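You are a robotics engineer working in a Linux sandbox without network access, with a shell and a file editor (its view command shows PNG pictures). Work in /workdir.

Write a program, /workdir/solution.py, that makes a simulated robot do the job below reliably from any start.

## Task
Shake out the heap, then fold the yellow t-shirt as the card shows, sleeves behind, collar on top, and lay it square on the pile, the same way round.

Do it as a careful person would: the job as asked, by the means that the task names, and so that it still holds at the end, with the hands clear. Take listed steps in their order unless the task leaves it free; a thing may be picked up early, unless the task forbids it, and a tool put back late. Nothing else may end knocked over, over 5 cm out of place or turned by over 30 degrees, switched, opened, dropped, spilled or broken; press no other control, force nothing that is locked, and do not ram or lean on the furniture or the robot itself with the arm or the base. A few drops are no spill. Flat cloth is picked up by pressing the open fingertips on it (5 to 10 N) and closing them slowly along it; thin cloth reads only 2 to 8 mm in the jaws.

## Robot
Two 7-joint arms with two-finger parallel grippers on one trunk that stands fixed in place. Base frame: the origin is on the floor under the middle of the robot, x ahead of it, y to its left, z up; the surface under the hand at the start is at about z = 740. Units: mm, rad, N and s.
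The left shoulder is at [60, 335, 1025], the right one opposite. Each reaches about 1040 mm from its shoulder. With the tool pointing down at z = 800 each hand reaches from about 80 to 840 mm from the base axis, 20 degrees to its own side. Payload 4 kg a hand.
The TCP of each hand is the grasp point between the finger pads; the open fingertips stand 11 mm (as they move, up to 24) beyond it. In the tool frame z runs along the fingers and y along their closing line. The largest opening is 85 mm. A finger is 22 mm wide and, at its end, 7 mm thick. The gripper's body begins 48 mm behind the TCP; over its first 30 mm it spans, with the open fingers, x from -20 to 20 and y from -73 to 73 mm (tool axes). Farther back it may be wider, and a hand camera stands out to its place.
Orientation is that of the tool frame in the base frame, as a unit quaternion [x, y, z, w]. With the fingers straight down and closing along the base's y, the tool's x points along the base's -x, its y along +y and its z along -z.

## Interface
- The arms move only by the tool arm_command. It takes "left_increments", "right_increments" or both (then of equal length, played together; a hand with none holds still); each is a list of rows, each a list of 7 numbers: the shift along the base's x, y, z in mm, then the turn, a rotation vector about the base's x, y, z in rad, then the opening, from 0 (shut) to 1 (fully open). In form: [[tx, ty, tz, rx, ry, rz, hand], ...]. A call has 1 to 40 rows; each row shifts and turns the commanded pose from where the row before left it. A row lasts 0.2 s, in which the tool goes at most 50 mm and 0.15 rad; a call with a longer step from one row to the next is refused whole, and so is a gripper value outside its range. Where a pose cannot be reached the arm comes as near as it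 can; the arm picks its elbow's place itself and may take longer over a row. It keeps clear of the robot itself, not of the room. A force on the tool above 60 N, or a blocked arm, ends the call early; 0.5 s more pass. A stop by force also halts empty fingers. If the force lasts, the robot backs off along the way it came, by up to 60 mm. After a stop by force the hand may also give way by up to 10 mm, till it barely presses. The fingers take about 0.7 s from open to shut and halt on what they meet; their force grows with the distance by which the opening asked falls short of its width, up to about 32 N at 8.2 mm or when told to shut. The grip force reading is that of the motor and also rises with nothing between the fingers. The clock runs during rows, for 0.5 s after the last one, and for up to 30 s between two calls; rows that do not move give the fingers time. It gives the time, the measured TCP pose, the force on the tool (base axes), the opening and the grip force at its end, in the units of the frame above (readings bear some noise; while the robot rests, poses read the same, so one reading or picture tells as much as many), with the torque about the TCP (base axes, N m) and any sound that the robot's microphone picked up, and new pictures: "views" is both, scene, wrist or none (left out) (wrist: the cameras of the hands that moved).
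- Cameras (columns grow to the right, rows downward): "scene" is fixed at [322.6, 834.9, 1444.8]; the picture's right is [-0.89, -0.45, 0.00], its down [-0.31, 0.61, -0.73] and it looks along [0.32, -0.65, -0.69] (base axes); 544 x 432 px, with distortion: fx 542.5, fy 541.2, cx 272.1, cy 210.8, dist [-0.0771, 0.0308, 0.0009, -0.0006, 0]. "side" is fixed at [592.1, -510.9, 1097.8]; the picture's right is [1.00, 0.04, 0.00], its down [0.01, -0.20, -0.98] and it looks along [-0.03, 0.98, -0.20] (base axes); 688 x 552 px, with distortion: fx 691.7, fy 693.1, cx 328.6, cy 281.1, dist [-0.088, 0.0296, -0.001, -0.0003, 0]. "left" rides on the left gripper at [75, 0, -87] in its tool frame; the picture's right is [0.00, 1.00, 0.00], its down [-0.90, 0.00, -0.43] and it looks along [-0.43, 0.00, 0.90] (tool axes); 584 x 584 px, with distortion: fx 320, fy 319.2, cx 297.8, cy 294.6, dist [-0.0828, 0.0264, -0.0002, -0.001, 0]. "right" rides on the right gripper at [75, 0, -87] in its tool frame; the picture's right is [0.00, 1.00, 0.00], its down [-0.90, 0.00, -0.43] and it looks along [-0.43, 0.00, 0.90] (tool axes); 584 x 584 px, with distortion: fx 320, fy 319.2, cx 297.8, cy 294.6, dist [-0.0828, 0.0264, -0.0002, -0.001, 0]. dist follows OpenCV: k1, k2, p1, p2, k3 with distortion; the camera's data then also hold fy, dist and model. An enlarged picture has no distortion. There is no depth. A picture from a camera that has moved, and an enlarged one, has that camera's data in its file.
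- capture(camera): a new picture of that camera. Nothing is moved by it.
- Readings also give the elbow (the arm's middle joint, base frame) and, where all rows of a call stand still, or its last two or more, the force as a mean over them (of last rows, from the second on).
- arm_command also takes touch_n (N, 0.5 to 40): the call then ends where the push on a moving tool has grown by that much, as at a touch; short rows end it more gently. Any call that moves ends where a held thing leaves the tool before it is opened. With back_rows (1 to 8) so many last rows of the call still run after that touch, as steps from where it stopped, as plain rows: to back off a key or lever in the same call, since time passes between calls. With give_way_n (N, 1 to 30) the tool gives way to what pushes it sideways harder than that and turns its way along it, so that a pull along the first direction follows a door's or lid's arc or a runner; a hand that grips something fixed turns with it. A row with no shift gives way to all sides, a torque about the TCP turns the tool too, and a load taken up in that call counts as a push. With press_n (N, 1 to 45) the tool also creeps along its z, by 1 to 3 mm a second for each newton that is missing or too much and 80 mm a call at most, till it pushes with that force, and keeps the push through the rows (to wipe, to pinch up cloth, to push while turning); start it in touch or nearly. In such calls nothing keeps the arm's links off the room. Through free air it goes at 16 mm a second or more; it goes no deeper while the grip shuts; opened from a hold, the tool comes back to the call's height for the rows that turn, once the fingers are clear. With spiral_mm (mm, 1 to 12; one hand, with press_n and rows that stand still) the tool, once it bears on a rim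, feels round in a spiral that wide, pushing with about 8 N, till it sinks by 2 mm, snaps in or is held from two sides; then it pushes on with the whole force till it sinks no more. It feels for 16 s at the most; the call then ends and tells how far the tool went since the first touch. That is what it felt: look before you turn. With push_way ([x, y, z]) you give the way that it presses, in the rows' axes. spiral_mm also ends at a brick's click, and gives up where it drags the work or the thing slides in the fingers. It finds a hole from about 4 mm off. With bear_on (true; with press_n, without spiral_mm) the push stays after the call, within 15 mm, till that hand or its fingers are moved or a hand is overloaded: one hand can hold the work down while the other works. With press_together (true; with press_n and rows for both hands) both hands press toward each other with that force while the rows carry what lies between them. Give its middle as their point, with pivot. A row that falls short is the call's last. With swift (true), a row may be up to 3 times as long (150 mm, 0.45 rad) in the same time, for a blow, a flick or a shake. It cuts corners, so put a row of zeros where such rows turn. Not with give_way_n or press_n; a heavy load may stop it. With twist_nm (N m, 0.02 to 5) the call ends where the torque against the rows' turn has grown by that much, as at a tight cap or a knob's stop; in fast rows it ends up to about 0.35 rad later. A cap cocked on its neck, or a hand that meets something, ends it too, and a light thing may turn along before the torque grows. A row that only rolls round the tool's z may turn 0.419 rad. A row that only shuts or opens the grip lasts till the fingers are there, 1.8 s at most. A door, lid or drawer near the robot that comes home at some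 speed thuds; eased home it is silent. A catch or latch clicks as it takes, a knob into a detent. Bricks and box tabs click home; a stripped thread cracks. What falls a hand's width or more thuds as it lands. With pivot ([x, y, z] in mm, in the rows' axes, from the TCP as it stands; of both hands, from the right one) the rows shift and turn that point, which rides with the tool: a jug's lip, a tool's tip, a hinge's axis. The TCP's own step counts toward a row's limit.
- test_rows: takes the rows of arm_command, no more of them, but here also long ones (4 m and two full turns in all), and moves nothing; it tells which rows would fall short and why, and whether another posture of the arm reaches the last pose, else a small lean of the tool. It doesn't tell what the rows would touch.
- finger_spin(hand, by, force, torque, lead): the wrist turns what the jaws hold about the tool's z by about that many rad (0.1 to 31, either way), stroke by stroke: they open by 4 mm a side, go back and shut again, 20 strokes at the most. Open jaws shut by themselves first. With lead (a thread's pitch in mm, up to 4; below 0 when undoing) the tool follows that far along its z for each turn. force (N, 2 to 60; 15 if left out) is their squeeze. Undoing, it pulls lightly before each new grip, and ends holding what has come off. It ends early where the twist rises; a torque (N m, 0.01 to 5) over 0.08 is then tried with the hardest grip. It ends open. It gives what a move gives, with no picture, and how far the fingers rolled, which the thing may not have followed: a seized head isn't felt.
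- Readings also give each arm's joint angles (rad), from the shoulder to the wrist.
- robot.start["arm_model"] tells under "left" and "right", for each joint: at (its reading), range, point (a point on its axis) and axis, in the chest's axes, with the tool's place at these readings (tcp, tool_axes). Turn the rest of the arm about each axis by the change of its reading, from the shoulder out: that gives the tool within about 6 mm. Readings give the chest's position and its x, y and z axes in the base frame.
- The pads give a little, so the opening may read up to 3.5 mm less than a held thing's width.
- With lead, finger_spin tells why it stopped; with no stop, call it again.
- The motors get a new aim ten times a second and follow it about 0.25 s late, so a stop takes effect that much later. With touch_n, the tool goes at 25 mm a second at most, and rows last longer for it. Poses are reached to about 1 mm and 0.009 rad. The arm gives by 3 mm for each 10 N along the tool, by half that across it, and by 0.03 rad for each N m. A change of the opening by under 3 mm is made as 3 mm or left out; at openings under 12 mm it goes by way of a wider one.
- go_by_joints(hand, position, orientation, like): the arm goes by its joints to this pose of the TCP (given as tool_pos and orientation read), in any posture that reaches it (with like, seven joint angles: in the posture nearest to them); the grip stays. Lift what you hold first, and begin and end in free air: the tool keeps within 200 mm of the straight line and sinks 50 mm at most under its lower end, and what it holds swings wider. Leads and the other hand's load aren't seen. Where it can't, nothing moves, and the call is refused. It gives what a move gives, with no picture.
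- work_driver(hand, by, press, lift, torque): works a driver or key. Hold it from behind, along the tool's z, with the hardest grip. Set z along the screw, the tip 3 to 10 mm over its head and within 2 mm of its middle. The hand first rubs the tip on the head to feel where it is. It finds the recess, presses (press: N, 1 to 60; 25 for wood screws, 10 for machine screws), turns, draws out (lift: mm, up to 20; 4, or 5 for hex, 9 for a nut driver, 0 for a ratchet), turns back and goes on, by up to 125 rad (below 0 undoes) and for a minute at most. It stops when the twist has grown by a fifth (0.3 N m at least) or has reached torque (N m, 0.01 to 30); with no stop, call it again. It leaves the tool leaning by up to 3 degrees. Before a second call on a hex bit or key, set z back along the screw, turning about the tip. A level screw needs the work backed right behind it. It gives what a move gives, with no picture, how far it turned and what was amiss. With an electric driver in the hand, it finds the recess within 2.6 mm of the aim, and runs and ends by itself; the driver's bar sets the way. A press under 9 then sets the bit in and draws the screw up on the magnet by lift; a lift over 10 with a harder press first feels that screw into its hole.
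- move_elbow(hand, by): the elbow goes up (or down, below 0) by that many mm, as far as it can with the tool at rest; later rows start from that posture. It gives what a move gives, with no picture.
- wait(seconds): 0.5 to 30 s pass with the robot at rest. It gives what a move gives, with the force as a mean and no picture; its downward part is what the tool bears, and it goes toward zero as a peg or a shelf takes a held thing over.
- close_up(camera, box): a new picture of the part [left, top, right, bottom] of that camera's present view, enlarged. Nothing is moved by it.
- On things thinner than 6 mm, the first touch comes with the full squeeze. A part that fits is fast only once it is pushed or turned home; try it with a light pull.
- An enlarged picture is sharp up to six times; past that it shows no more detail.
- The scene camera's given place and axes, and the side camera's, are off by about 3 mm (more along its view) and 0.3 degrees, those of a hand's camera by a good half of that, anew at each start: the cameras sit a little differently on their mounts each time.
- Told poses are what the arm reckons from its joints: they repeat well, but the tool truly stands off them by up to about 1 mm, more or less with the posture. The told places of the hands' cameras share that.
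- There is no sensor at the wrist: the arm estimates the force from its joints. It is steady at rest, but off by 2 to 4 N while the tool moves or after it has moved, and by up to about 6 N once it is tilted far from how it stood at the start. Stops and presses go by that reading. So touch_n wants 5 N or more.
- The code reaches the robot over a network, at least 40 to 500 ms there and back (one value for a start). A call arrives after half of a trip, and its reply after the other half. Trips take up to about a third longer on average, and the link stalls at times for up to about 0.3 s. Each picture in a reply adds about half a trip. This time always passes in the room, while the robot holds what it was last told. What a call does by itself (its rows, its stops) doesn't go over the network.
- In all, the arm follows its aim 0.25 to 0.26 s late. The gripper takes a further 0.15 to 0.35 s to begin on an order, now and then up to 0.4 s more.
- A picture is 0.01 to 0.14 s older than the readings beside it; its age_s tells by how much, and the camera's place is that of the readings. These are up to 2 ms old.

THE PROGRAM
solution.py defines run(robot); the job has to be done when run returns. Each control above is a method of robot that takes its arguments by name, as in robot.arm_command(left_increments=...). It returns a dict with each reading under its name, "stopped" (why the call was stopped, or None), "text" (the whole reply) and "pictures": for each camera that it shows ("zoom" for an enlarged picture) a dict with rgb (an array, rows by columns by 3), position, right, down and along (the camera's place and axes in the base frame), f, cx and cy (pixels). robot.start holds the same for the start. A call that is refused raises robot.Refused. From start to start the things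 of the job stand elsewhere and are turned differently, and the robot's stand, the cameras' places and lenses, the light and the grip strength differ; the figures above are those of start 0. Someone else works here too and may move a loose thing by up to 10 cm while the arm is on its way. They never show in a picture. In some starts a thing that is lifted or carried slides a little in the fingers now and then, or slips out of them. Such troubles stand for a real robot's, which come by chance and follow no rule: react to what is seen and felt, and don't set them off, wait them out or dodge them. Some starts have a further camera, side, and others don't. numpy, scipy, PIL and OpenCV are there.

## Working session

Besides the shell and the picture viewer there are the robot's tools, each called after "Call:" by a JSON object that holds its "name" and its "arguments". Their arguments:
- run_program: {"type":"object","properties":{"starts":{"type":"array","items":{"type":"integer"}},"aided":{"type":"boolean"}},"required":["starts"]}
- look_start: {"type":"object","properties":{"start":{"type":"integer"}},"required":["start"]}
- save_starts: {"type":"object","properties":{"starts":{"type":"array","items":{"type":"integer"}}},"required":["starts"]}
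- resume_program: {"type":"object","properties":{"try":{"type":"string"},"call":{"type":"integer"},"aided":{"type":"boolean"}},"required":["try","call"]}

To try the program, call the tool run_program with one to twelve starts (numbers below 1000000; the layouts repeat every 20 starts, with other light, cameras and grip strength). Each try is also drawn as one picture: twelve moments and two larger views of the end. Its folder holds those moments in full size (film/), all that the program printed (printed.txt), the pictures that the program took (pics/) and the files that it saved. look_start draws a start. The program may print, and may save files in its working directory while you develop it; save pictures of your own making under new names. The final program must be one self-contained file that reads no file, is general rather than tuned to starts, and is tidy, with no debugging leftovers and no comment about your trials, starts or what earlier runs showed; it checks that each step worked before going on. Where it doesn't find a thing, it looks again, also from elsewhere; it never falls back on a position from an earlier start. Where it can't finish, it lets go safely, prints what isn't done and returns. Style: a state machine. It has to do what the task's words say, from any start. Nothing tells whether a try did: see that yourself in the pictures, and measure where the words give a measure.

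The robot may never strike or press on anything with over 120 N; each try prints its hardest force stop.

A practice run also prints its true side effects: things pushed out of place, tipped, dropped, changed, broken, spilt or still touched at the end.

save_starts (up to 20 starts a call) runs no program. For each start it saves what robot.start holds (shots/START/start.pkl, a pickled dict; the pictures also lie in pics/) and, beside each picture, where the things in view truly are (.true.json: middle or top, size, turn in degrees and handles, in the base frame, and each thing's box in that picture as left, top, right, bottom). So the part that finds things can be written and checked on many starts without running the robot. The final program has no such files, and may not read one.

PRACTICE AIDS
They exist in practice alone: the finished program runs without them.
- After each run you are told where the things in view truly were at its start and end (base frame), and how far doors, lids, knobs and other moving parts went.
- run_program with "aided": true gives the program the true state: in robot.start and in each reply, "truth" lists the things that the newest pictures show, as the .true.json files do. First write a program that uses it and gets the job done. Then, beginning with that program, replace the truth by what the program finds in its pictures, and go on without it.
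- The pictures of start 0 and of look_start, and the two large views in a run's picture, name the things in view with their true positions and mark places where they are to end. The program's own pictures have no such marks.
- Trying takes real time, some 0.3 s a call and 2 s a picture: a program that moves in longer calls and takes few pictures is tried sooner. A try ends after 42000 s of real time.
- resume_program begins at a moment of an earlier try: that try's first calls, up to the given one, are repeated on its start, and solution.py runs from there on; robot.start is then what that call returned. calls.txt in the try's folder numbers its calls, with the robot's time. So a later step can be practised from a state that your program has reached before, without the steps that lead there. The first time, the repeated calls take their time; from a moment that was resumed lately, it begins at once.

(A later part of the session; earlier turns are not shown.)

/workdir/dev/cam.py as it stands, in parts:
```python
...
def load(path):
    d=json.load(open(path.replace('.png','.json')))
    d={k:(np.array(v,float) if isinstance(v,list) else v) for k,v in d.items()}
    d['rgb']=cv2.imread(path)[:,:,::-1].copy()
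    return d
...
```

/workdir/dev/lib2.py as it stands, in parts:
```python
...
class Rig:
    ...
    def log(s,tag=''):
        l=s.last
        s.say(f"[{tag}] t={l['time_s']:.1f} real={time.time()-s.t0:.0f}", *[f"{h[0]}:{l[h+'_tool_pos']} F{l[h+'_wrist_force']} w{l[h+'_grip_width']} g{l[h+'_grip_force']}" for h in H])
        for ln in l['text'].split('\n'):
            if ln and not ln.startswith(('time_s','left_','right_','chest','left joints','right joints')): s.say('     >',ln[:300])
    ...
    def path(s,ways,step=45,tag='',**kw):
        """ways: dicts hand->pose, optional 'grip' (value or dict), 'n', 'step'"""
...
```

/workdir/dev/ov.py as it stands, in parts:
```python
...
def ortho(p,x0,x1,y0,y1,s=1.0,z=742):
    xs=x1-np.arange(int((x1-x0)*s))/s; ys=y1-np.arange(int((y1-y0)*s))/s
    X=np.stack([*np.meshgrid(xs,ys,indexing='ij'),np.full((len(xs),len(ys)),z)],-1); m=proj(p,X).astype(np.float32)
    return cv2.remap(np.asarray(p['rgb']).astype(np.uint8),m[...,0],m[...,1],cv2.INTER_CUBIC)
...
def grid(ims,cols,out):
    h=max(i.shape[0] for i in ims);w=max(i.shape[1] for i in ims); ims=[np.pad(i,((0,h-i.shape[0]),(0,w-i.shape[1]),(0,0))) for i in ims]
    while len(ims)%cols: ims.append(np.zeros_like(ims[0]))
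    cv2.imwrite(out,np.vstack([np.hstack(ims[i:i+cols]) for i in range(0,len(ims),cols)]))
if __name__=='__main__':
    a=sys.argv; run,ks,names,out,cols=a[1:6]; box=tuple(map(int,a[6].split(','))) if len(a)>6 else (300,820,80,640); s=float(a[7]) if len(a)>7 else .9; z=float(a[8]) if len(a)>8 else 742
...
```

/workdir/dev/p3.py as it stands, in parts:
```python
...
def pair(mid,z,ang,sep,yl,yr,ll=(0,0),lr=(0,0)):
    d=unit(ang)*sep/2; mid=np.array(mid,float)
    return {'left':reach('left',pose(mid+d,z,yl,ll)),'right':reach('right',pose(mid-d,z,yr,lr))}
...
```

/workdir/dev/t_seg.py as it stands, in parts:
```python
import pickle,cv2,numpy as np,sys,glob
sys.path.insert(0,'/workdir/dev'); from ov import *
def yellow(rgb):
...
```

View /workdir/out/a.png

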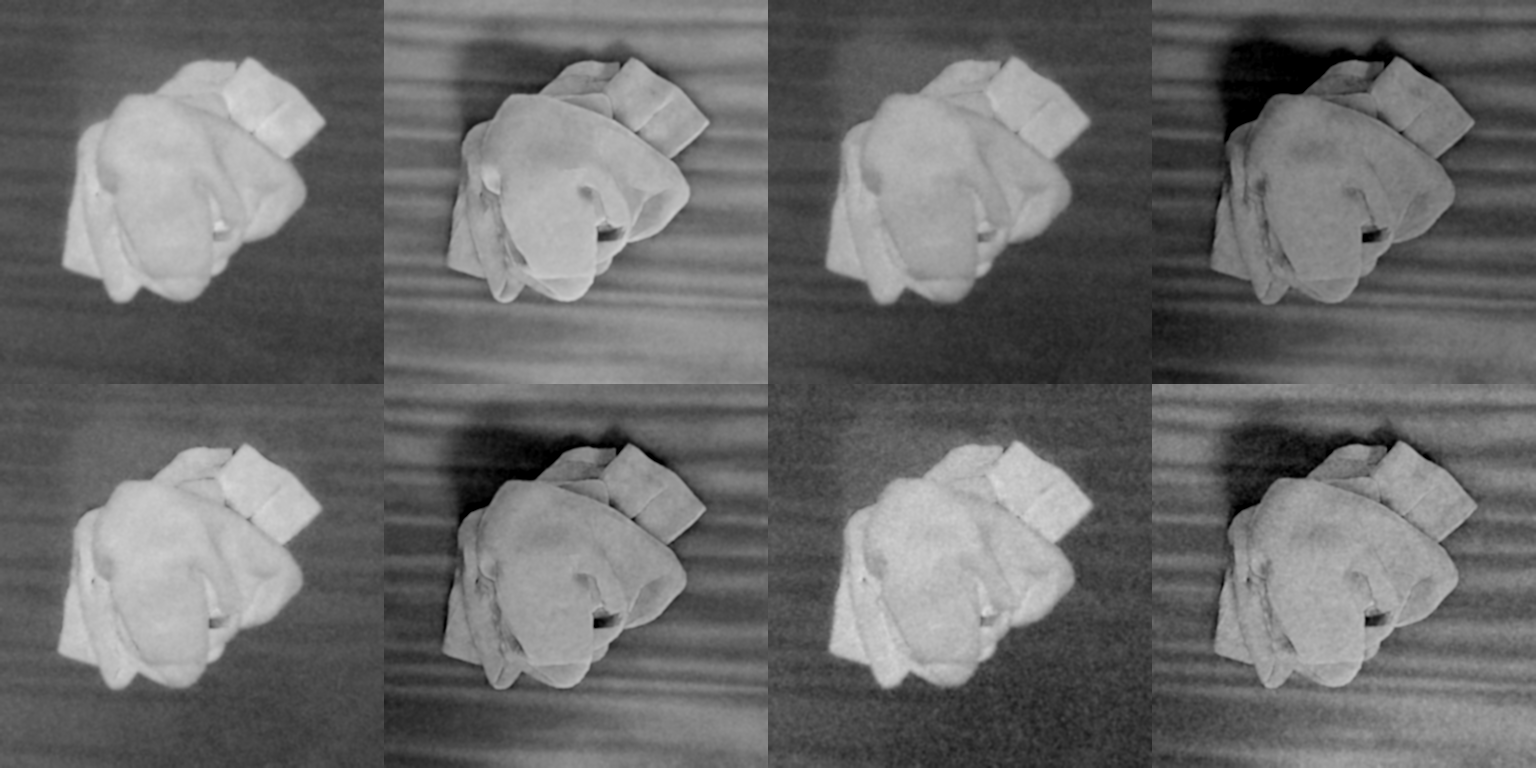

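```bash
cd /workdir && python3 - <<'E'
import pickle,cv2,numpy as np,sys
sys.path.insert(0,'dev'); from ov import *
def seams(o):
    L=np.log(o[...,:2].astype(np.float32).sum(-1)+8); L=cv2.GaussianBlur(L,(0,0),1.5)
    xx=cv2.Sobel(L,-1,2,0,ksize=3)/4; yy=cv2.Sobel(L,-1,0,2,ksize=3)/4; xy=cv2.Sobel(L,-1,1,1,ksize=3)/4
    return (xx+yy)/2+np.hypot((xx-yy)/2,xy)
ims=[]
for k,n,box in [(0,'s1',(420,640,280,500)),(2,'s1',(420,640,280,500)),(8,'s1',(420,640,280,500)),(14,'s1',(420,640,280,500)),(6,'s1',(420,640,280,500)),(16,'s1',(420,640,280,500)),(2,'flat',(320,540,250,470)),(9,'flat',(320,540,220,440))]:
    p=pickle.load(open(f'runs/004_start{k}/{n}_zoom.pkl','rb')); o=ortho(p,*box,1.0,750)
    s=seams(o); a=np.clip(o[...,::-1]*(220/np.percentile(o,99)),0,255).astype(np.uint8)
    ims+=[cv2.resize(a,None,fx=1.7,fy=1.7,interpolation=cv2.INTER_CUBIC),cv2.resize(cv2.cvtColor(np.clip(s*9000,0,255).astype(np.uint8),8),None,fx=1.7,fy=1.7)]
grid(ims,4,'out/a.png')
E
```

```text
(no output)
```

View /workdir/out/a.png

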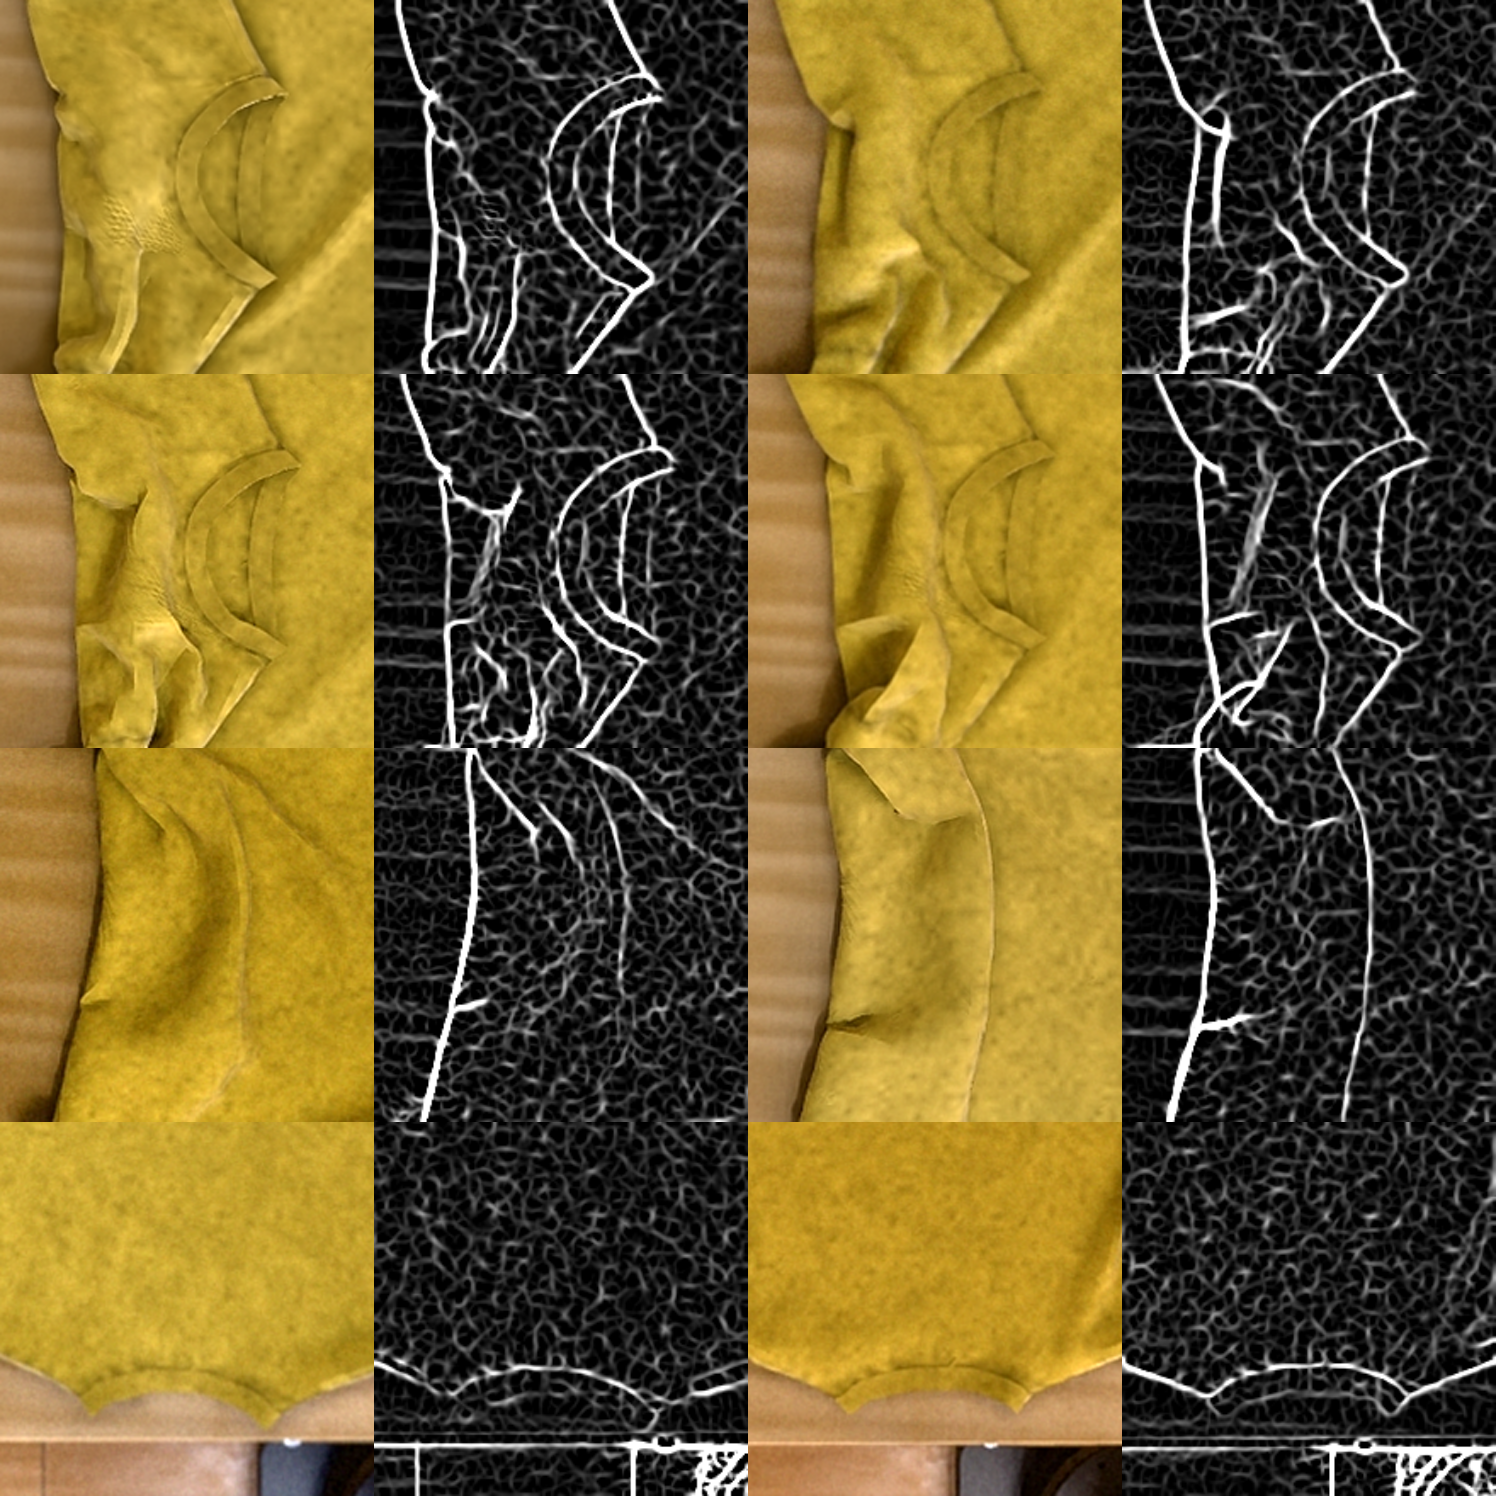

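```bash
mkdir -p /workdir/src && cd /workdir && cat > src/a_head.py <<'E'
"""Shake out a heaped t-shirt, fold it as the card shows and lay it on the pile.

Lengths are in mm and angles in degrees, in the robot's base frame.
"""
import enum
import itertools
import math
from dataclasses import dataclass

import cv2
import numpy as np
from scipy import ndimage, signal
from scipy.spatial.transform import Rotation

HANDS = ("left", "right")
UP = np.array([0.0, 0.0, 1.0])
TABLE = 740.0

# The shirt lying flat, and the folded size and tolerance that the card gives.
SHIRT_LENGTH, SHIRT_WIDTH = 440.0, 320.0
SLEEVE_TIP = (90.0, 245.0)          # below the top, and out from the middle
FOLDED_LENGTH, FOLDED_WIDTH = 220.0, 180.0
TOLERANCE = 17.0


# ---------------------------------------------------------------- geometry

def unit(angle):
    return np.array([math.cos(math.radians(angle)), math.sin(math.radians(angle))])


def heading(vector):
    return math.degrees(math.atan2(vector[1], vector[0]))


def wrap(angle, period=360.0):
    return (angle + period / 2) % period - period / 2


def norm(vector):
    return float(np.linalg.norm(vector))


@dataclass
class Frame:
    """A place and a direction on the table; "across" counts to the left of it."""
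    origin: np.ndarray
    angle: float

    @property
    def ahead(self):
        return unit(self.angle)

    @property
    def left(self):
        return unit(self.angle + 90)

    def at(self, along, across=0.0):
        return self.origin + self.ahead * along + self.left * across

    def local(self, points):
        offset = np.asarray(points) - self.origin
        return offset @ self.ahead, offset @ self.left


@dataclass
class Box(Frame):
    """A rectangle about its middle, with its length along the direction."""
    length: float
    width: float

    def distance(self, points):
        along, across = self.local(points)
        return np.hypot(np.maximum(abs(along) - self.length / 2, 0),
                        np.maximum(abs(across) - self.width / 2, 0))


E
cat > src/b_vision.py <<'E'
# ------------------------------------------------------------------ vision

PLAN_ORIGIN = np.array([150.0, -350.0])     # plan views: rows are x, columns y, 1 mm each
PLAN_SHAPE = (850, 1350)


def project(picture, points):
    offset = np.asarray(points, np.float32) - np.float32(picture["position"])
    depth = np.maximum(offset @ np.float32(picture["along"]), 1.0)
    u = offset @ np.float32(picture["right"]) / depth
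    v = offset @ np.float32(picture["down"]) / depth
    if picture.get("dist") is not None:
        k1, k2, p1, p2 = (float(k) for k in picture["dist"][:4])
        r2 = np.minimum(u * u + v * v, 3.0)
        gain = 1 + k1 * r2 + k2 * r2 * r2
        u, v = (u * gain + 2 * p1 * u * v + p2 * (r2 + 2 * u * u),
                v * gain + p1 * (r2 + 2 * v * v) + 2 * p2 * u * v)
    pixels = [picture["f"] * u + picture["cx"], picture.get("fy", picture["f"]) * v + picture["cy"]]
    return np.stack(pixels, -1).astype(np.float32)


def largest_patch(mask):
    """The mask's largest patch, without specks and holes."""
    mask = cv2.morphologyEx(mask.astype(np.uint8), cv2.MORPH_OPEN, np.ones((3, 3), np.uint8))
    contours, _ = cv2.findContours(mask, cv2.RETR_EXTERNAL, cv2.CHAIN_APPROX_NONE)
    patch = np.zeros_like(mask)
    if contours:
        cv2.drawContours(patch, [max(contours, key=cv2.contourArea)], -1, 1, -1)
    return patch


def outline_of(mask):
    contours, _ = cv2.findContours(mask, cv2.RETR_EXTERNAL, cv2.CHAIN_APPROX_NONE)
    return max(contours, key=len)[:, 0, ::-1] + PLAN_ORIGIN


def disc(radius):
    return cv2.getStructuringElement(cv2.MORPH_ELLIPSE, (2 * radius + 1,) * 2)


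class Plan:
    """A picture redrawn as seen from straight above, true to scale at one height."""

    def __init__(self, picture, height):
        rows, columns = np.indices(PLAN_SHAPE, np.float32)
        points = np.dstack([rows + PLAN_ORIGIN[0], columns + PLAN_ORIGIN[1], rows * 0 + height])
        self.rgb = cv2.remap(np.float32(picture["rgb"]), project(picture, points), None,
                             cv2.INTER_LINEAR)
        red, green, blue = np.moveaxis(cv2.GaussianBlur(self.rgb, (0, 0), 1.3), -1, 0)
        self.brightness = (red + green + blue) / 3
        self.hue = (green - blue) / np.maximum(red - blue, 10)
        self.warmth = (red - blue) / np.maximum(np.maximum(red, blue), 20)
        self.warm = (self.warmth > 0.3) & (red > 25)

    def wood(self, channel):
        return float(np.percentile(channel[self.warm], 25)) if self.warm.any() else 0.5

    def shirt(self):
        """The yellow cloth, told from the browner table by its hue."""
        wood = self.wood(self.hue)
        yellow = self.hue[self.warm & (self.hue > wood + 0.12)]
        if len(yellow) < 4000:
            return None
        mask = largest_patch(self.warm & (self.hue > (wood + 0.02 + np.median(yellow)) / 2))
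        return Cloth(mask, self.rgb) if mask.sum() > 8000 else None

    def pile_top(self):
        mask = largest_patch((self.warmth < -0.25) & (self.brightness > 20))
        return Cloth(mask, self.rgb) if mask.sum() > 15000 else None

    def card(self):
        """Outline points of the white card; those nearest the robot are its foot."""
        pale = (abs(self.warmth) < 0.6 * self.wood(self.warmth))
        pale &= self.brightness > 1.3 * self.wood(self.brightness)
        pale[:int(600 - PLAN_ORIGIN[0])] = False
        mask = largest_patch(cv2.morphologyEx(pale.astype(np.uint8), cv2.MORPH_CLOSE, disc(3)))
        return outline_of(mask)[::4] if mask.sum() > 1500 else None

    def table_edge(self):
        """The x of the table's near edge: the strongest step that runs all along y."""
        first, last = (int(x - PLAN_ORIGIN[0]) for x in (270, 440))
        columns = slice(int(150 - PLAN_ORIGIN[1]), int(750 - PLAN_ORIGIN[1]))
        colour = np.dstack([self.hue * 3, self.warmth, np.log(self.brightness + 5)])
        colour = ndimage.uniform_filter1d(colour[first - 2:last + 2, columns], 15, axis=1)
        steps = np.median(np.linalg.norm(colour[4:] - colour[:-4], axis=2), axis=1)
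        return PLAN_ORIGIN[0] + first + float(np.argmax(steps))


class Cloth:
    """The silhouette of a garment in a plan view, and what can be read from it."""

    def __init__(self, mask, rgb):
        self.mask, self.rgb = mask, rgb
        self.outline = outline_of(mask)
        self.points = np.argwhere(mask[::4, ::4]) * 4 + PLAN_ORIGIN
        self.middle = self.points.mean(0)
        self.area = float(mask.sum())

    def rounded(self, radius):
        """The outline without tips too slim for a fingertip."""
        return outline_of(largest_patch(cv2.morphologyEx(self.mask, cv2.MORPH_OPEN, disc(radius))))

    def sides(self, frame, stations):
        """Rows of the right and the left edge at these distances along the frame."""
        along, across = frame.local(self.outline)
        slices = [across[abs(along - station) < 3] for station in stations]
        return np.array([(s.min(), s.max()) if len(s) else (0.0, 0.0) for s in slices])

    def ends(self, frame, across, band=9.0):
        """The rear and the front edge on the line that far to the left of the frame."""
        along, lateral = frame.local(self.outline)
        near = along[abs(lateral - across) < band]
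        near = near if len(near) else along
        middle = (near.min() + near.max()) / 2
        return np.median(near[near <= middle]), np.median(near[near >= middle])

    def box(self, about):
        """The smallest rectangle round the garment, pointing nearest to that angle."""
        centre, size, angle = cv2.minAreaRect(np.float32(self.outline))
        quarters = round(wrap(about - angle) / 90)
        length, width = size[::-1] if quarters % 2 else size
        return Box(np.array(centre), wrap(angle + 90 * quarters), length, width)

    def corner_pairs(self):
        """Pairs of corners that stick out, the widest apart first."""
        outline = self.rounded(5)
        hull = cv2.convexHull(np.float32(outline))
        corners = cv2.approxPolyDP(hull, 8, True)[:, 0].astype(float)
        pairs = sorted(itertools.combinations(corners, 2), key=lambda p: -norm(p[0] - p[1]))
        return [pair for pair in pairs if norm(pair[0] - pair[1]) > 150]

    def hem(self):
        """The middle of the hem, facing out, if the shirt's lower part lies open."""
        depth, best = 120.0, (0.0, None)
        for angle in range(0, 360, 2):
            frame = Frame(self.middle, angle)
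            along, across = frame.local(self.points)
            front = np.percentile(along, 99) + 2
            across = across[along > front - depth]
            middle = np.percentile(across, [3, 97]).mean()
            inside = np.count_nonzero(abs(across - middle) < SHIRT_WIDTH / 2)
            overlap = inside / (SHIRT_WIDTH * depth / 16 + len(across) - inside)
            if overlap > best[0]:
                best = (overlap, Frame(frame.at(front, middle), angle))
        overlap, frame = best
        if overlap < 0.86:
            return None
        stations = np.arange(-120.0, 121.0, 20.0)
        slope, front = np.polyfit(stations, [self.ends(frame, s)[1] for s in stations], 1)
        middle = self.sides(frame, [front - 35]).mean()
        return Frame(frame.at(front, middle), frame.angle - math.degrees(math.atan(slope)))

    def neckline(self, opening):
        """How clearly a front neckline that opens toward that angle shows, and its centre."""
        low, high = (np.int32(f(self.outline, 0) - PLAN_ORIGIN) for f in (np.min, np.max))
        window = np.s_[low[0]:high[0] + 1, low[1]:high[1] + 1]
        light = np.log(self.rgb[window][..., :2].sum(-1) + 8)
        inner = cv2.erode(self.mask, disc(4))[window]
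        xx, xy, yy = (ndimage.gaussian_filter(light, 1.6, order=o) for o in ((2, 0), (1, 1), (0, 2)))
        noise = 3 * np.median(abs(xx + yy)[inner > 0])
        lines = {}
        for angle in range(0, 180, 10):
            c, s = unit(angle)
            dark = np.clip((c * c * xx + 2 * c * s * xy + s * s * yy) / noise, 0, 1) * inner
            lines[angle] = np.pad(ndimage.maximum_filter(dark, 4), 80)
        best = (0.0, self.middle)
        height, width = light.shape
        for radius in (50, 54, 58, 62, 66, 70):
            total = []
            for angle in round(opening / 10) * 10 + np.arange(110, 251, 10):
                row, column = np.int32(np.round(unit(angle) * radius)) + 80
                total.append(lines[angle % 180][row:row + height, column:column + width])
            total = np.mean(total, 0)
            peak = np.unravel_index(np.argmax(total), total.shape)
            if total[peak] > best[0]:
                best = (float(total[peak]), peak + low + PLAN_ORIGIN)
        return best


E
cat > dev/t_vis.py <<'E'
import pickle,sys,time,glob
sys.path.insert(0,'/workdir/dev')
exec(open('/workdir/src/a_head.py').read()+open('/workdir/src/b_vision.py').read())
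import ov
def draw(plan,pts=(),lines=(),box=(280,880,60,700),s=.6,label=''):
    im=np.clip(plan.rgb[...,::-1],0,255).astype(np.uint8).copy(); P=lambda p:tuple(np.int32(np.round(p-PLAN_ORIGIN))[::-1].tolist())
    for l,c in lines: cv2.polylines(im,[np.int32([P(p) for p in l])],False,c,2)
    for p,c in pts: cv2.circle(im,P(p),5,c,-1)
    x0,x1,y0,y1=box; im=im[int(x0-PLAN_ORIGIN[0]):int(x1-PLAN_ORIGIN[0]),int(y0-PLAN_ORIGIN[1]):int(y1-PLAN_ORIGIN[1])][::-1,::-1]
    im=cv2.resize(im,None,fx=s,fy=s,interpolation=cv2.INTER_AREA); cv2.putText(im,label,(3,14),0,.5,(0,0,0),3);cv2.putText(im,label,(3,14),0,.5,(255,255,255),1); return im
if __name__=='__main__':
  ims=[]
  for n in sys.argv[1].split(','):
    for k in (0,2,5,6,8,9,10,12,14,15,16,17):
        try: p=pickle.load(open(f'runs/004_start{k}/{n}_zoom.pkl','rb'))
        except FileNotFoundError: continue
        t0=time.time(); pl=Plan(p,742); c=pl.shirt(); h=c.hem(); t1=time.time()
        w=Plan(pickle.load(open(f'runs/004_start{k}/{n}_wide.pkl','rb')),740); card=w.card()
        pts=[];lines=[(c.outline,(255,0,0))]; msg=''
        if card is not None: lines.append((card,(0,0,255)))
        if h:
            lines.append(([h.at(0,-160),h.at(0,160)],(0,255,0))); a=c.neckline(h.angle); b=c.neckline(h.angle+180); msg=f'hem {h.origin.round()} {h.angle:.1f} toward {a[0]:.2f} away {b[0]:.2f}'; pts+=[(a[1],(255,255,255)),(b[1],(0,0,0))]
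        else: pts+=[(q,(0,0,255)) for q in c.corner_pairs()[0]]
        print(n,k,'edge',w.table_edge(),pl.table_edge(),'area',c.area,msg,round(t1-t0,2),round(time.time()-t1,2))
        ims.append(draw(pl,pts,lines,s=.42,label=f'{k} {n}'))
  ov.grid(ims,6,'out/a.png')
E
python3 dev/t_vis.py heap,s1,flat
```

```text
heap 0 edge 349.0 349.0 area 30399.0  0.17 0.13
heap 2 edge 349.0 350.0 area 30868.0  0.09 0.09
heap 5 edge 345.0 346.0 area 30514.0  0.07 0.08
heap 6 edge 346.0 347.0 area 29833.0  0.07 0.09
heap 8 edge 346.0 346.0 area 30711.0  0.08 0.07
heap 9 edge 347.0 347.0 area 30254.0  0.08 0.08
heap 10 edge 345.0 345.0 area 30297.0  0.07 0.08
heap 12 edge 346.0 346.0 area 30910.0  0.07 0.08
heap 14 edge 348.0 348.0 area 30659.0  0.07 0.08
heap 15 edge 346.0 346.0 area 30386.0  0.07 0.07
heap 16 edge 349.0 350.0 area 30118.0  0.07 0.08
heap 17 edge 347.0 347.0 area 29742.0  0.07 0.09
s1 0 edge 348.0 349.0 area 92052.0 hem [561. 203.] 273.1 toward 0.97 away 0.86 0.08 0.21
s1 2 edge 350.0 350.0 area 90326.0 hem [576. 202.] 275.9 toward 0.92 away 0.84 0.07 0.18
s1 5 edge 345.0 346.0 area 98643.0 hem [542. 176.] 275.4 toward 0.65 away 0.71 0.07 0.18
s1 6 edge 346.0 346.0 area 90447.0 hem [548. 173.] 273.7 toward 0.66 away 0.69 0.07 0.18
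s1 8 edge 346.0 346.0 area 91366.0 hem [581. 196.] 277.4 toward 0.99 away 0.89 0.07 0.18
s1 9 edge 347.0 347.0 area 95119.0 hem [547. 170.] 275.6 toward 0.79 away 0.73 0.08 0.19
s1 10 edge 344.0 345.0 area 94664.0 hem [548. 174.] 275.3 toward 0.69 away 0.75 0.07 0.19
s1 12 edge 345.0 346.0 area 90497.0 hem [566. 202.] 274.7 toward 0.96 away 0.84 0.07 0.18
s1 14 edge 348.0 348.0 area 90421.0 hem [586. 195.] 278.7 toward 0.97 away 0.81 0.07 0.17
s1 15 edge 346.0 346.0 area 33671.0  0.06 0.08
s1 16 edge 350.0 350.0 area 96131.0 hem [552. 169.] 275.4 toward 0.69 away 0.68 0.07 0.18
s1 17 edge 346.0 346.0 area 95430.0 hem [546. 175.] 275.4 toward 0.70 away 0.73 0.07 0.18
flat 0 edge 349.0 349.0 area 144029.0 hem [754. 360.] -1.4 toward 0.55 away 0.61 0.08 0.24
flat 2 edge 349.0 349.0 area 144526.0 hem [800. 352.] 357.3 toward 0.57 away 0.55 0.06 0.22
flat 5 edge 345.0 345.0 area 125242.0 hem [776. 381.] 358.9 toward 0.63 away 0.64 0.07 0.2
flat 6 edge 344.0 346.0 area 133174.0 hem [739. 373.] 357.3 toward 0.61 away 0.66 0.07 0.22
flat 8 edge 346.0 346.0 area 145217.0 hem [788. 357.] 359.0 toward 0.61 away 0.59 0.07 0.22
flat 9 edge 347.0 347.0 area 136247.0 hem [777. 328.] 358.3 toward 0.65 away 0.67 0.07 0.24
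flat 10 edge 345.0 346.0 area 132365.0 hem [741. 370.] -1.8 toward 0.78 away 0.76 0.07 0.26
flat 12 edge 346.0 347.0 area 145927.0 hem [799. 377.] 359.6 toward 0.58 away 0.61 0.08 0.24
flat 14 edge 348.0 348.0 area 149938.0 hem [788. 360.] -1.2 toward 0.68 away 0.61 0.08 0.26
flat 16 edge 349.0 350.0 area 139604.0 hem [794. 343.] 358.7 toward 0.66 away 0.67 0.08 0.25
flat 17 edge 346.0 346.0 area 121358.0 hem [742. 350.] -0.7 toward 0.77 away 0.64 0.08 0.22
```

View /workdir/out/a.png

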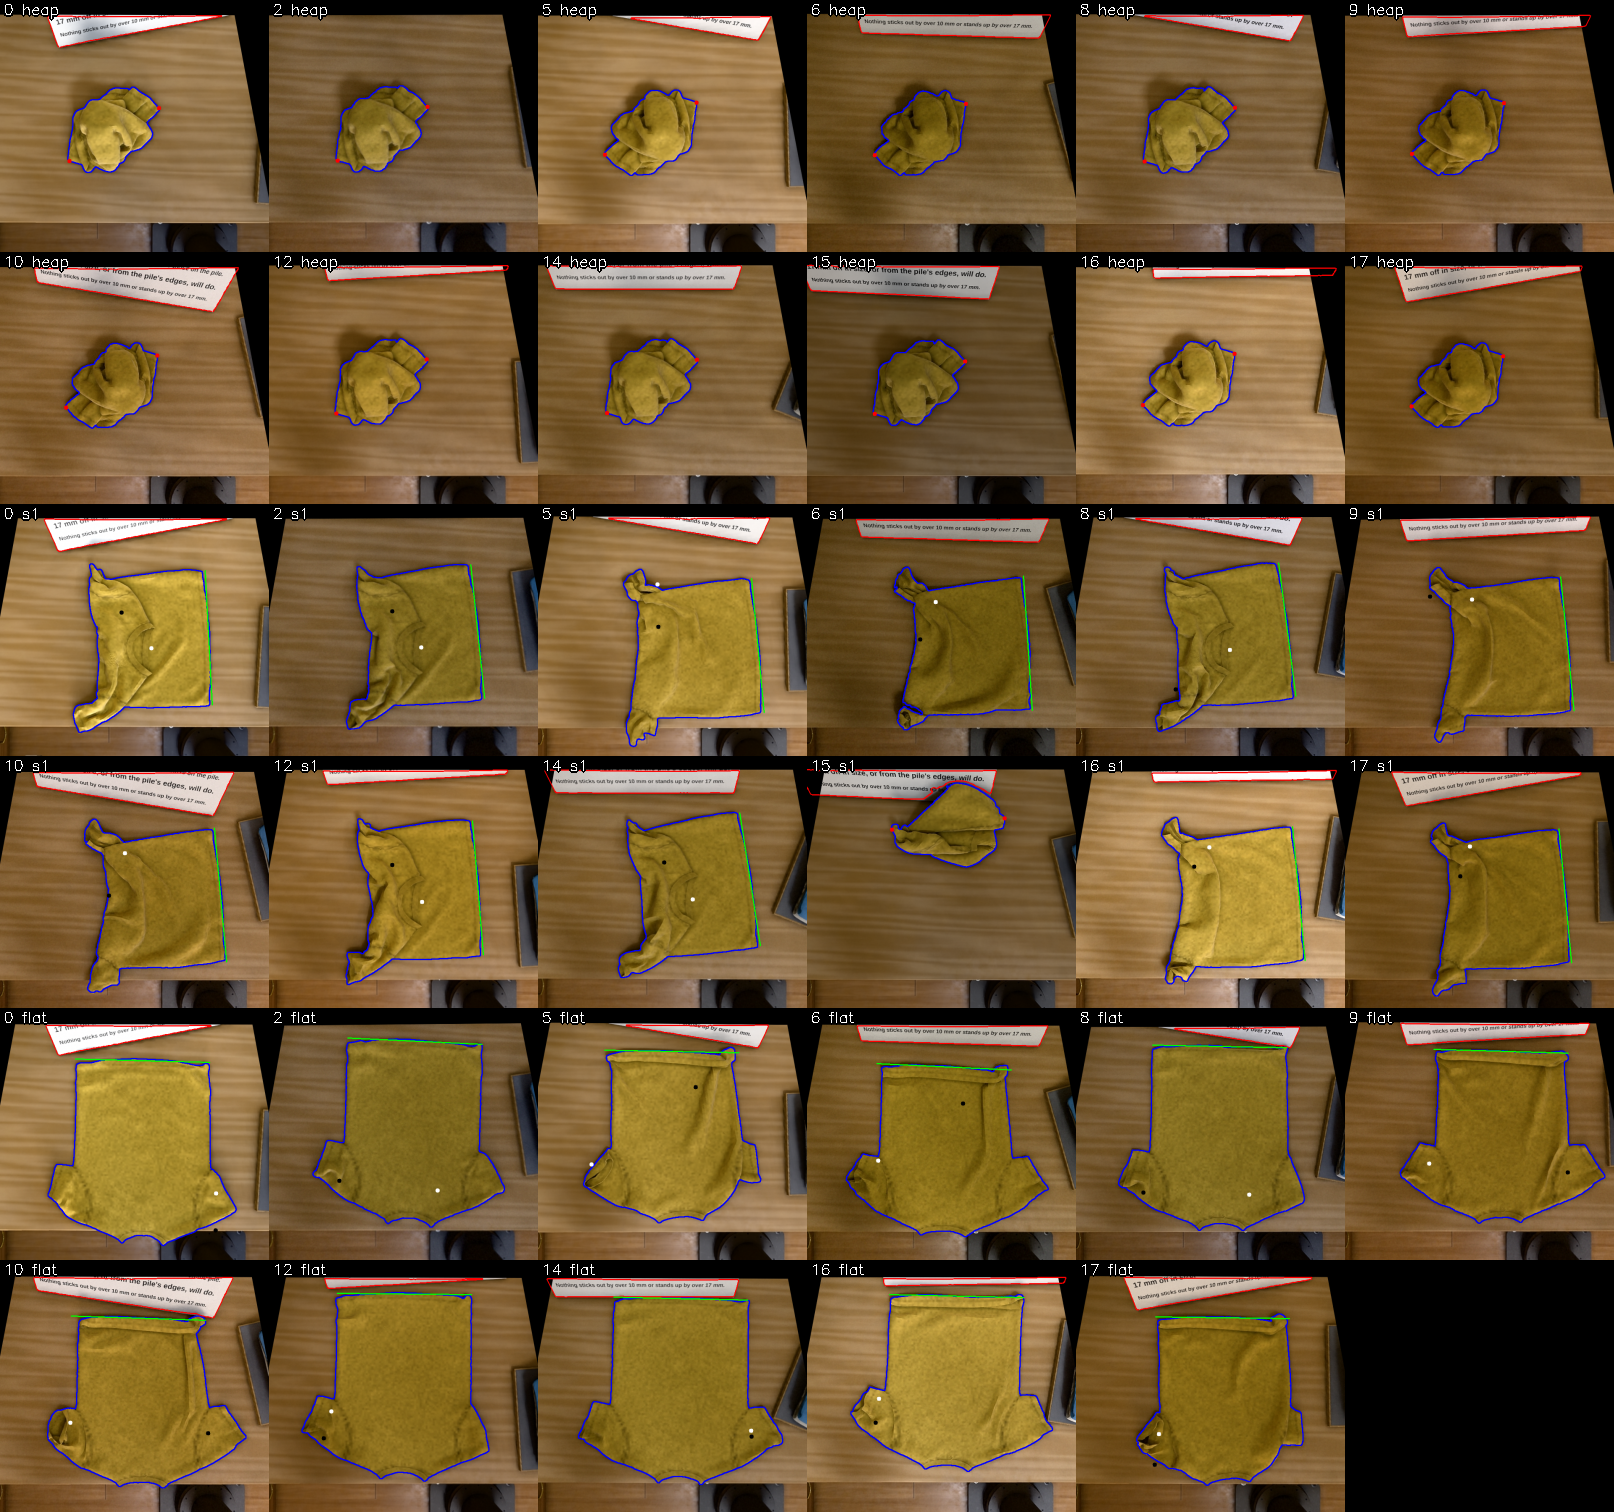

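```bash
cd /workdir && python3 - <<'E'
s=open('src/b_vision.py').read()
i=s.index("    def neckline(")
s=s[:i]+'''    def neckline(self, frame):
        """How clearly (0 to 1) a front neckline shows that opens along the frame, on its line."""
        low, high = (np.int32(f(self.outline, 0) - PLAN_ORIGIN) for f in (np.min, np.max))
        window = np.s_[low[0]:high[0] + 1, low[1]:high[1] + 1]
        light = np.log(self.rgb[window][..., :2].sum(-1) + 8)
        inner = cv2.erode(self.mask, disc(4))[window]
        xx, xy, yy = (ndimage.gaussian_filter(light, 1.6, order=o) for o in ((2, 0), (1, 1), (0, 2)))
        grain = np.median(abs(xx + yy)[inner > 0])
        seams = {}
        for angle in round(frame.angle) + np.arange(110, 251, 5):
            c, s = unit(angle)
            dark = (c * c * xx + 2 * c * s * xy + s * s * yy) / grain
            seams[angle] = np.pad(ndimage.maximum_filter(np.clip(dark / 3 - 0.5, 0, 1) * inner, 5), 80)
        height, width = light.shape
        centres = np.dstack(np.indices(light.shape)) + low + PLAN_ORIGIN
        near_line = abs(frame.local(centres)[1]) < 45
        best = 0.0
        for radius in (52, 56, 60, 64, 68):
            arc = []
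            for angle, seam in seams.items():
                row, column = np.int32(np.round(unit(angle) * radius)) + 80
                arc.append(seam[row:row + height, column:column + width][near_line])
            thirds = [part.mean(0) for part in np.array_split(np.array(arc), 3)]
            best = max(best, float(np.min(thirds, 0).max(initial=0)))
        return best


'''
open('src/b_vision.py','w').write(s)
s=open('dev/t_vis.py').read()
s=s.replace("a=c.neckline(h.angle); b=c.neckline(h.angle+180); msg=f'hem {h.origin.round()} {h.angle:.1f} toward {a[0]:.2f} away {b[0]:.2f}'; pts+=[(a[1],(255,255,255)),(b[1],(0,0,0))]","a=c.neckline(h); b=c.neckline(Frame(h.origin,h.angle+180)); msg=f'hem {h.origin.round()} {h.angle:.1f} toward {a:.2f} away {b:.2f}'")
open('dev/t_vis.py','w').write(s)
E
python3 dev/t_vis.py s1,flat | awk '{print $1,$2,$(NF-5),$(NF-4),$(NF-3),$(NF-2)}' | paste - - ; python3 - <<'E'
import sys; sys.path.insert(0,'/workdir/dev'); from t_vis import *
import json
for k in range(20):
    st=pickle.load(open(f'shots/{k}/start.pkl','rb')); T=json.load(open(f'shots/{k}/pics/000_right.true.json'))['things']; t=[t for t in T if 'blue' in t['name']]
    c=Plan(st['pictures']['right'],790).pile_top()
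    if c is None or not t: print(k,None); continue
    b=c.box(0); t=t[0]; al,ac=b.local(c.points); d=[np.count_nonzero((al*s>b.length/2-30))*16/(30*b.width) for s in(1,-1)]
    print(k,b.origin.round(),t['centre'],round(b.angle,1),t['yaw']+90,round(b.length),round(b.width),np.round(d,2),round(c.neckline(b),2),round(c.neckline(Frame(b.origin,b.angle+180)),2))
E
```

```text
s1 0 toward 0.75 away 0.31	s1 2 toward 0.53 away 0.31
s1 5 toward 0.07 away 0.11	s1 6 toward 0.10 away 0.22
s1 8 toward 0.78 away 0.38	s1 9 toward 0.09 away 0.22
s1 10 toward 0.09 away 0.44	s1 12 toward 0.74 away 0.60
s1 14 toward 0.80 away 0.34	s1 15 346.0 346.0 area 33671.0
s1 16 toward 0.10 away 0.31	s1 17 toward 0.12 away 0.09
flat 0 toward 0.20 away 0.06	flat 2 toward 0.15 away 0.06
flat 5 toward 0.26 away 0.25	flat 6 toward 0.18 away 0.29
flat 8 toward 0.20 away 0.16	flat 9 toward 0.18 away 0.21
flat 10 toward 0.15 away 0.25	flat 12 toward 0.14 away 0.08
flat 14 toward 0.18 away 0.07	flat 16 toward 0.17 away 0.28
flat 17 toward 0.22 away 0.26	
0 [503. -32.] [511.0, -29.0, 785.0] -1.6 -2.0 218 184 [0.69 0.83] 0.82 0.1
1 [502.  -9.] [505.0, -7.0, 785.0] 11.3 11.0 215 181 [0.72 0.84] 0.77 0.06
2 [604.  -5.] [613.0, -4.0, 785.0] 9.7 10.0 216 187 [0.71 0.82] 0.49 0.18
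3 [606.  -4.] [615.0, -6.0, 785.0] -15.8 -17.0 217 180 [0.58 0.83] 0.62 0.02
4 [526.  -3.] [536.0, -6.0, 785.0] -6.0 -7.0 213 174 [0.67 0.86] 0.65 0.15
5 [549.  -3.] [559.0, -3.0, 785.0] 4.1 3.0 213 178 [0.7  0.84] 0.47 0.06
6 [591. -13.] [596.0, -9.0, 785.0] 18.4 17.0 216 179 [0.67 0.82] 0.87 0.1
7 [593.  -6.] [606.0, -1.0, 785.0] 25.5 24.0 214 179 [0.67 0.69] 0.73 0.22
8 [562.   2.] [575.0, -2.0, 785.0] -8.7 -9.0 216 181 [0.7  0.84] 0.78 0.17
9 [615. -35.] [626.0, -36.0, 785.0] 3.0 3.0 216 181 [0.74 0.83] 0.87 0.11
10 [624.  -6.] [632.0, -5.0, 785.0] 14.3 14.0 214 178 [0.71 0.84] 0.77 0.12
11 [596. -16.] [600.0, -15.0, 785.0] 16.7 16.0 216 182 [0.69 0.84] 0.76 0.05
12 [501.  -3.] [507.0, -3.0, 785.0] 5.7 5.0 216 181 [0.68 0.86] 0.76 0.09
13 [517.  -5.] [526.0, -3.0, 785.0] 17.1 15.0 213 178 [0.67 0.84] 0.7 0.11
14 [567.  -5.] [575.0, -8.0, 785.0] -19.9 -20.0 216 182 [0.55 0.84] 0.83 0.09
15 [589. -23.] [593.0, -19.0, 785.0] 16.7 15.0 221 184 [0.64 0.85] 0.88 0.09
16 [586.   1.] [594.0, -1.0, 785.0] -7.9 -8.0 213 177 [0.72 0.83] 0.76 0.08
17 [601. -17.] [609.0, -15.0, 785.0] 3.4 2.0 214 178 [0.72 0.83] 0.75 0.11
18 [598. -16.] [607.0, -14.0, 785.0] 8.3 7.0 216 180 [0.69 0.84] 0.61 0.13
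19 [542.  -3.] [552.0, -5.0, 785.0] -5.7 -7.0 215 179 [0.7  0.84] 0.86 0.08
```

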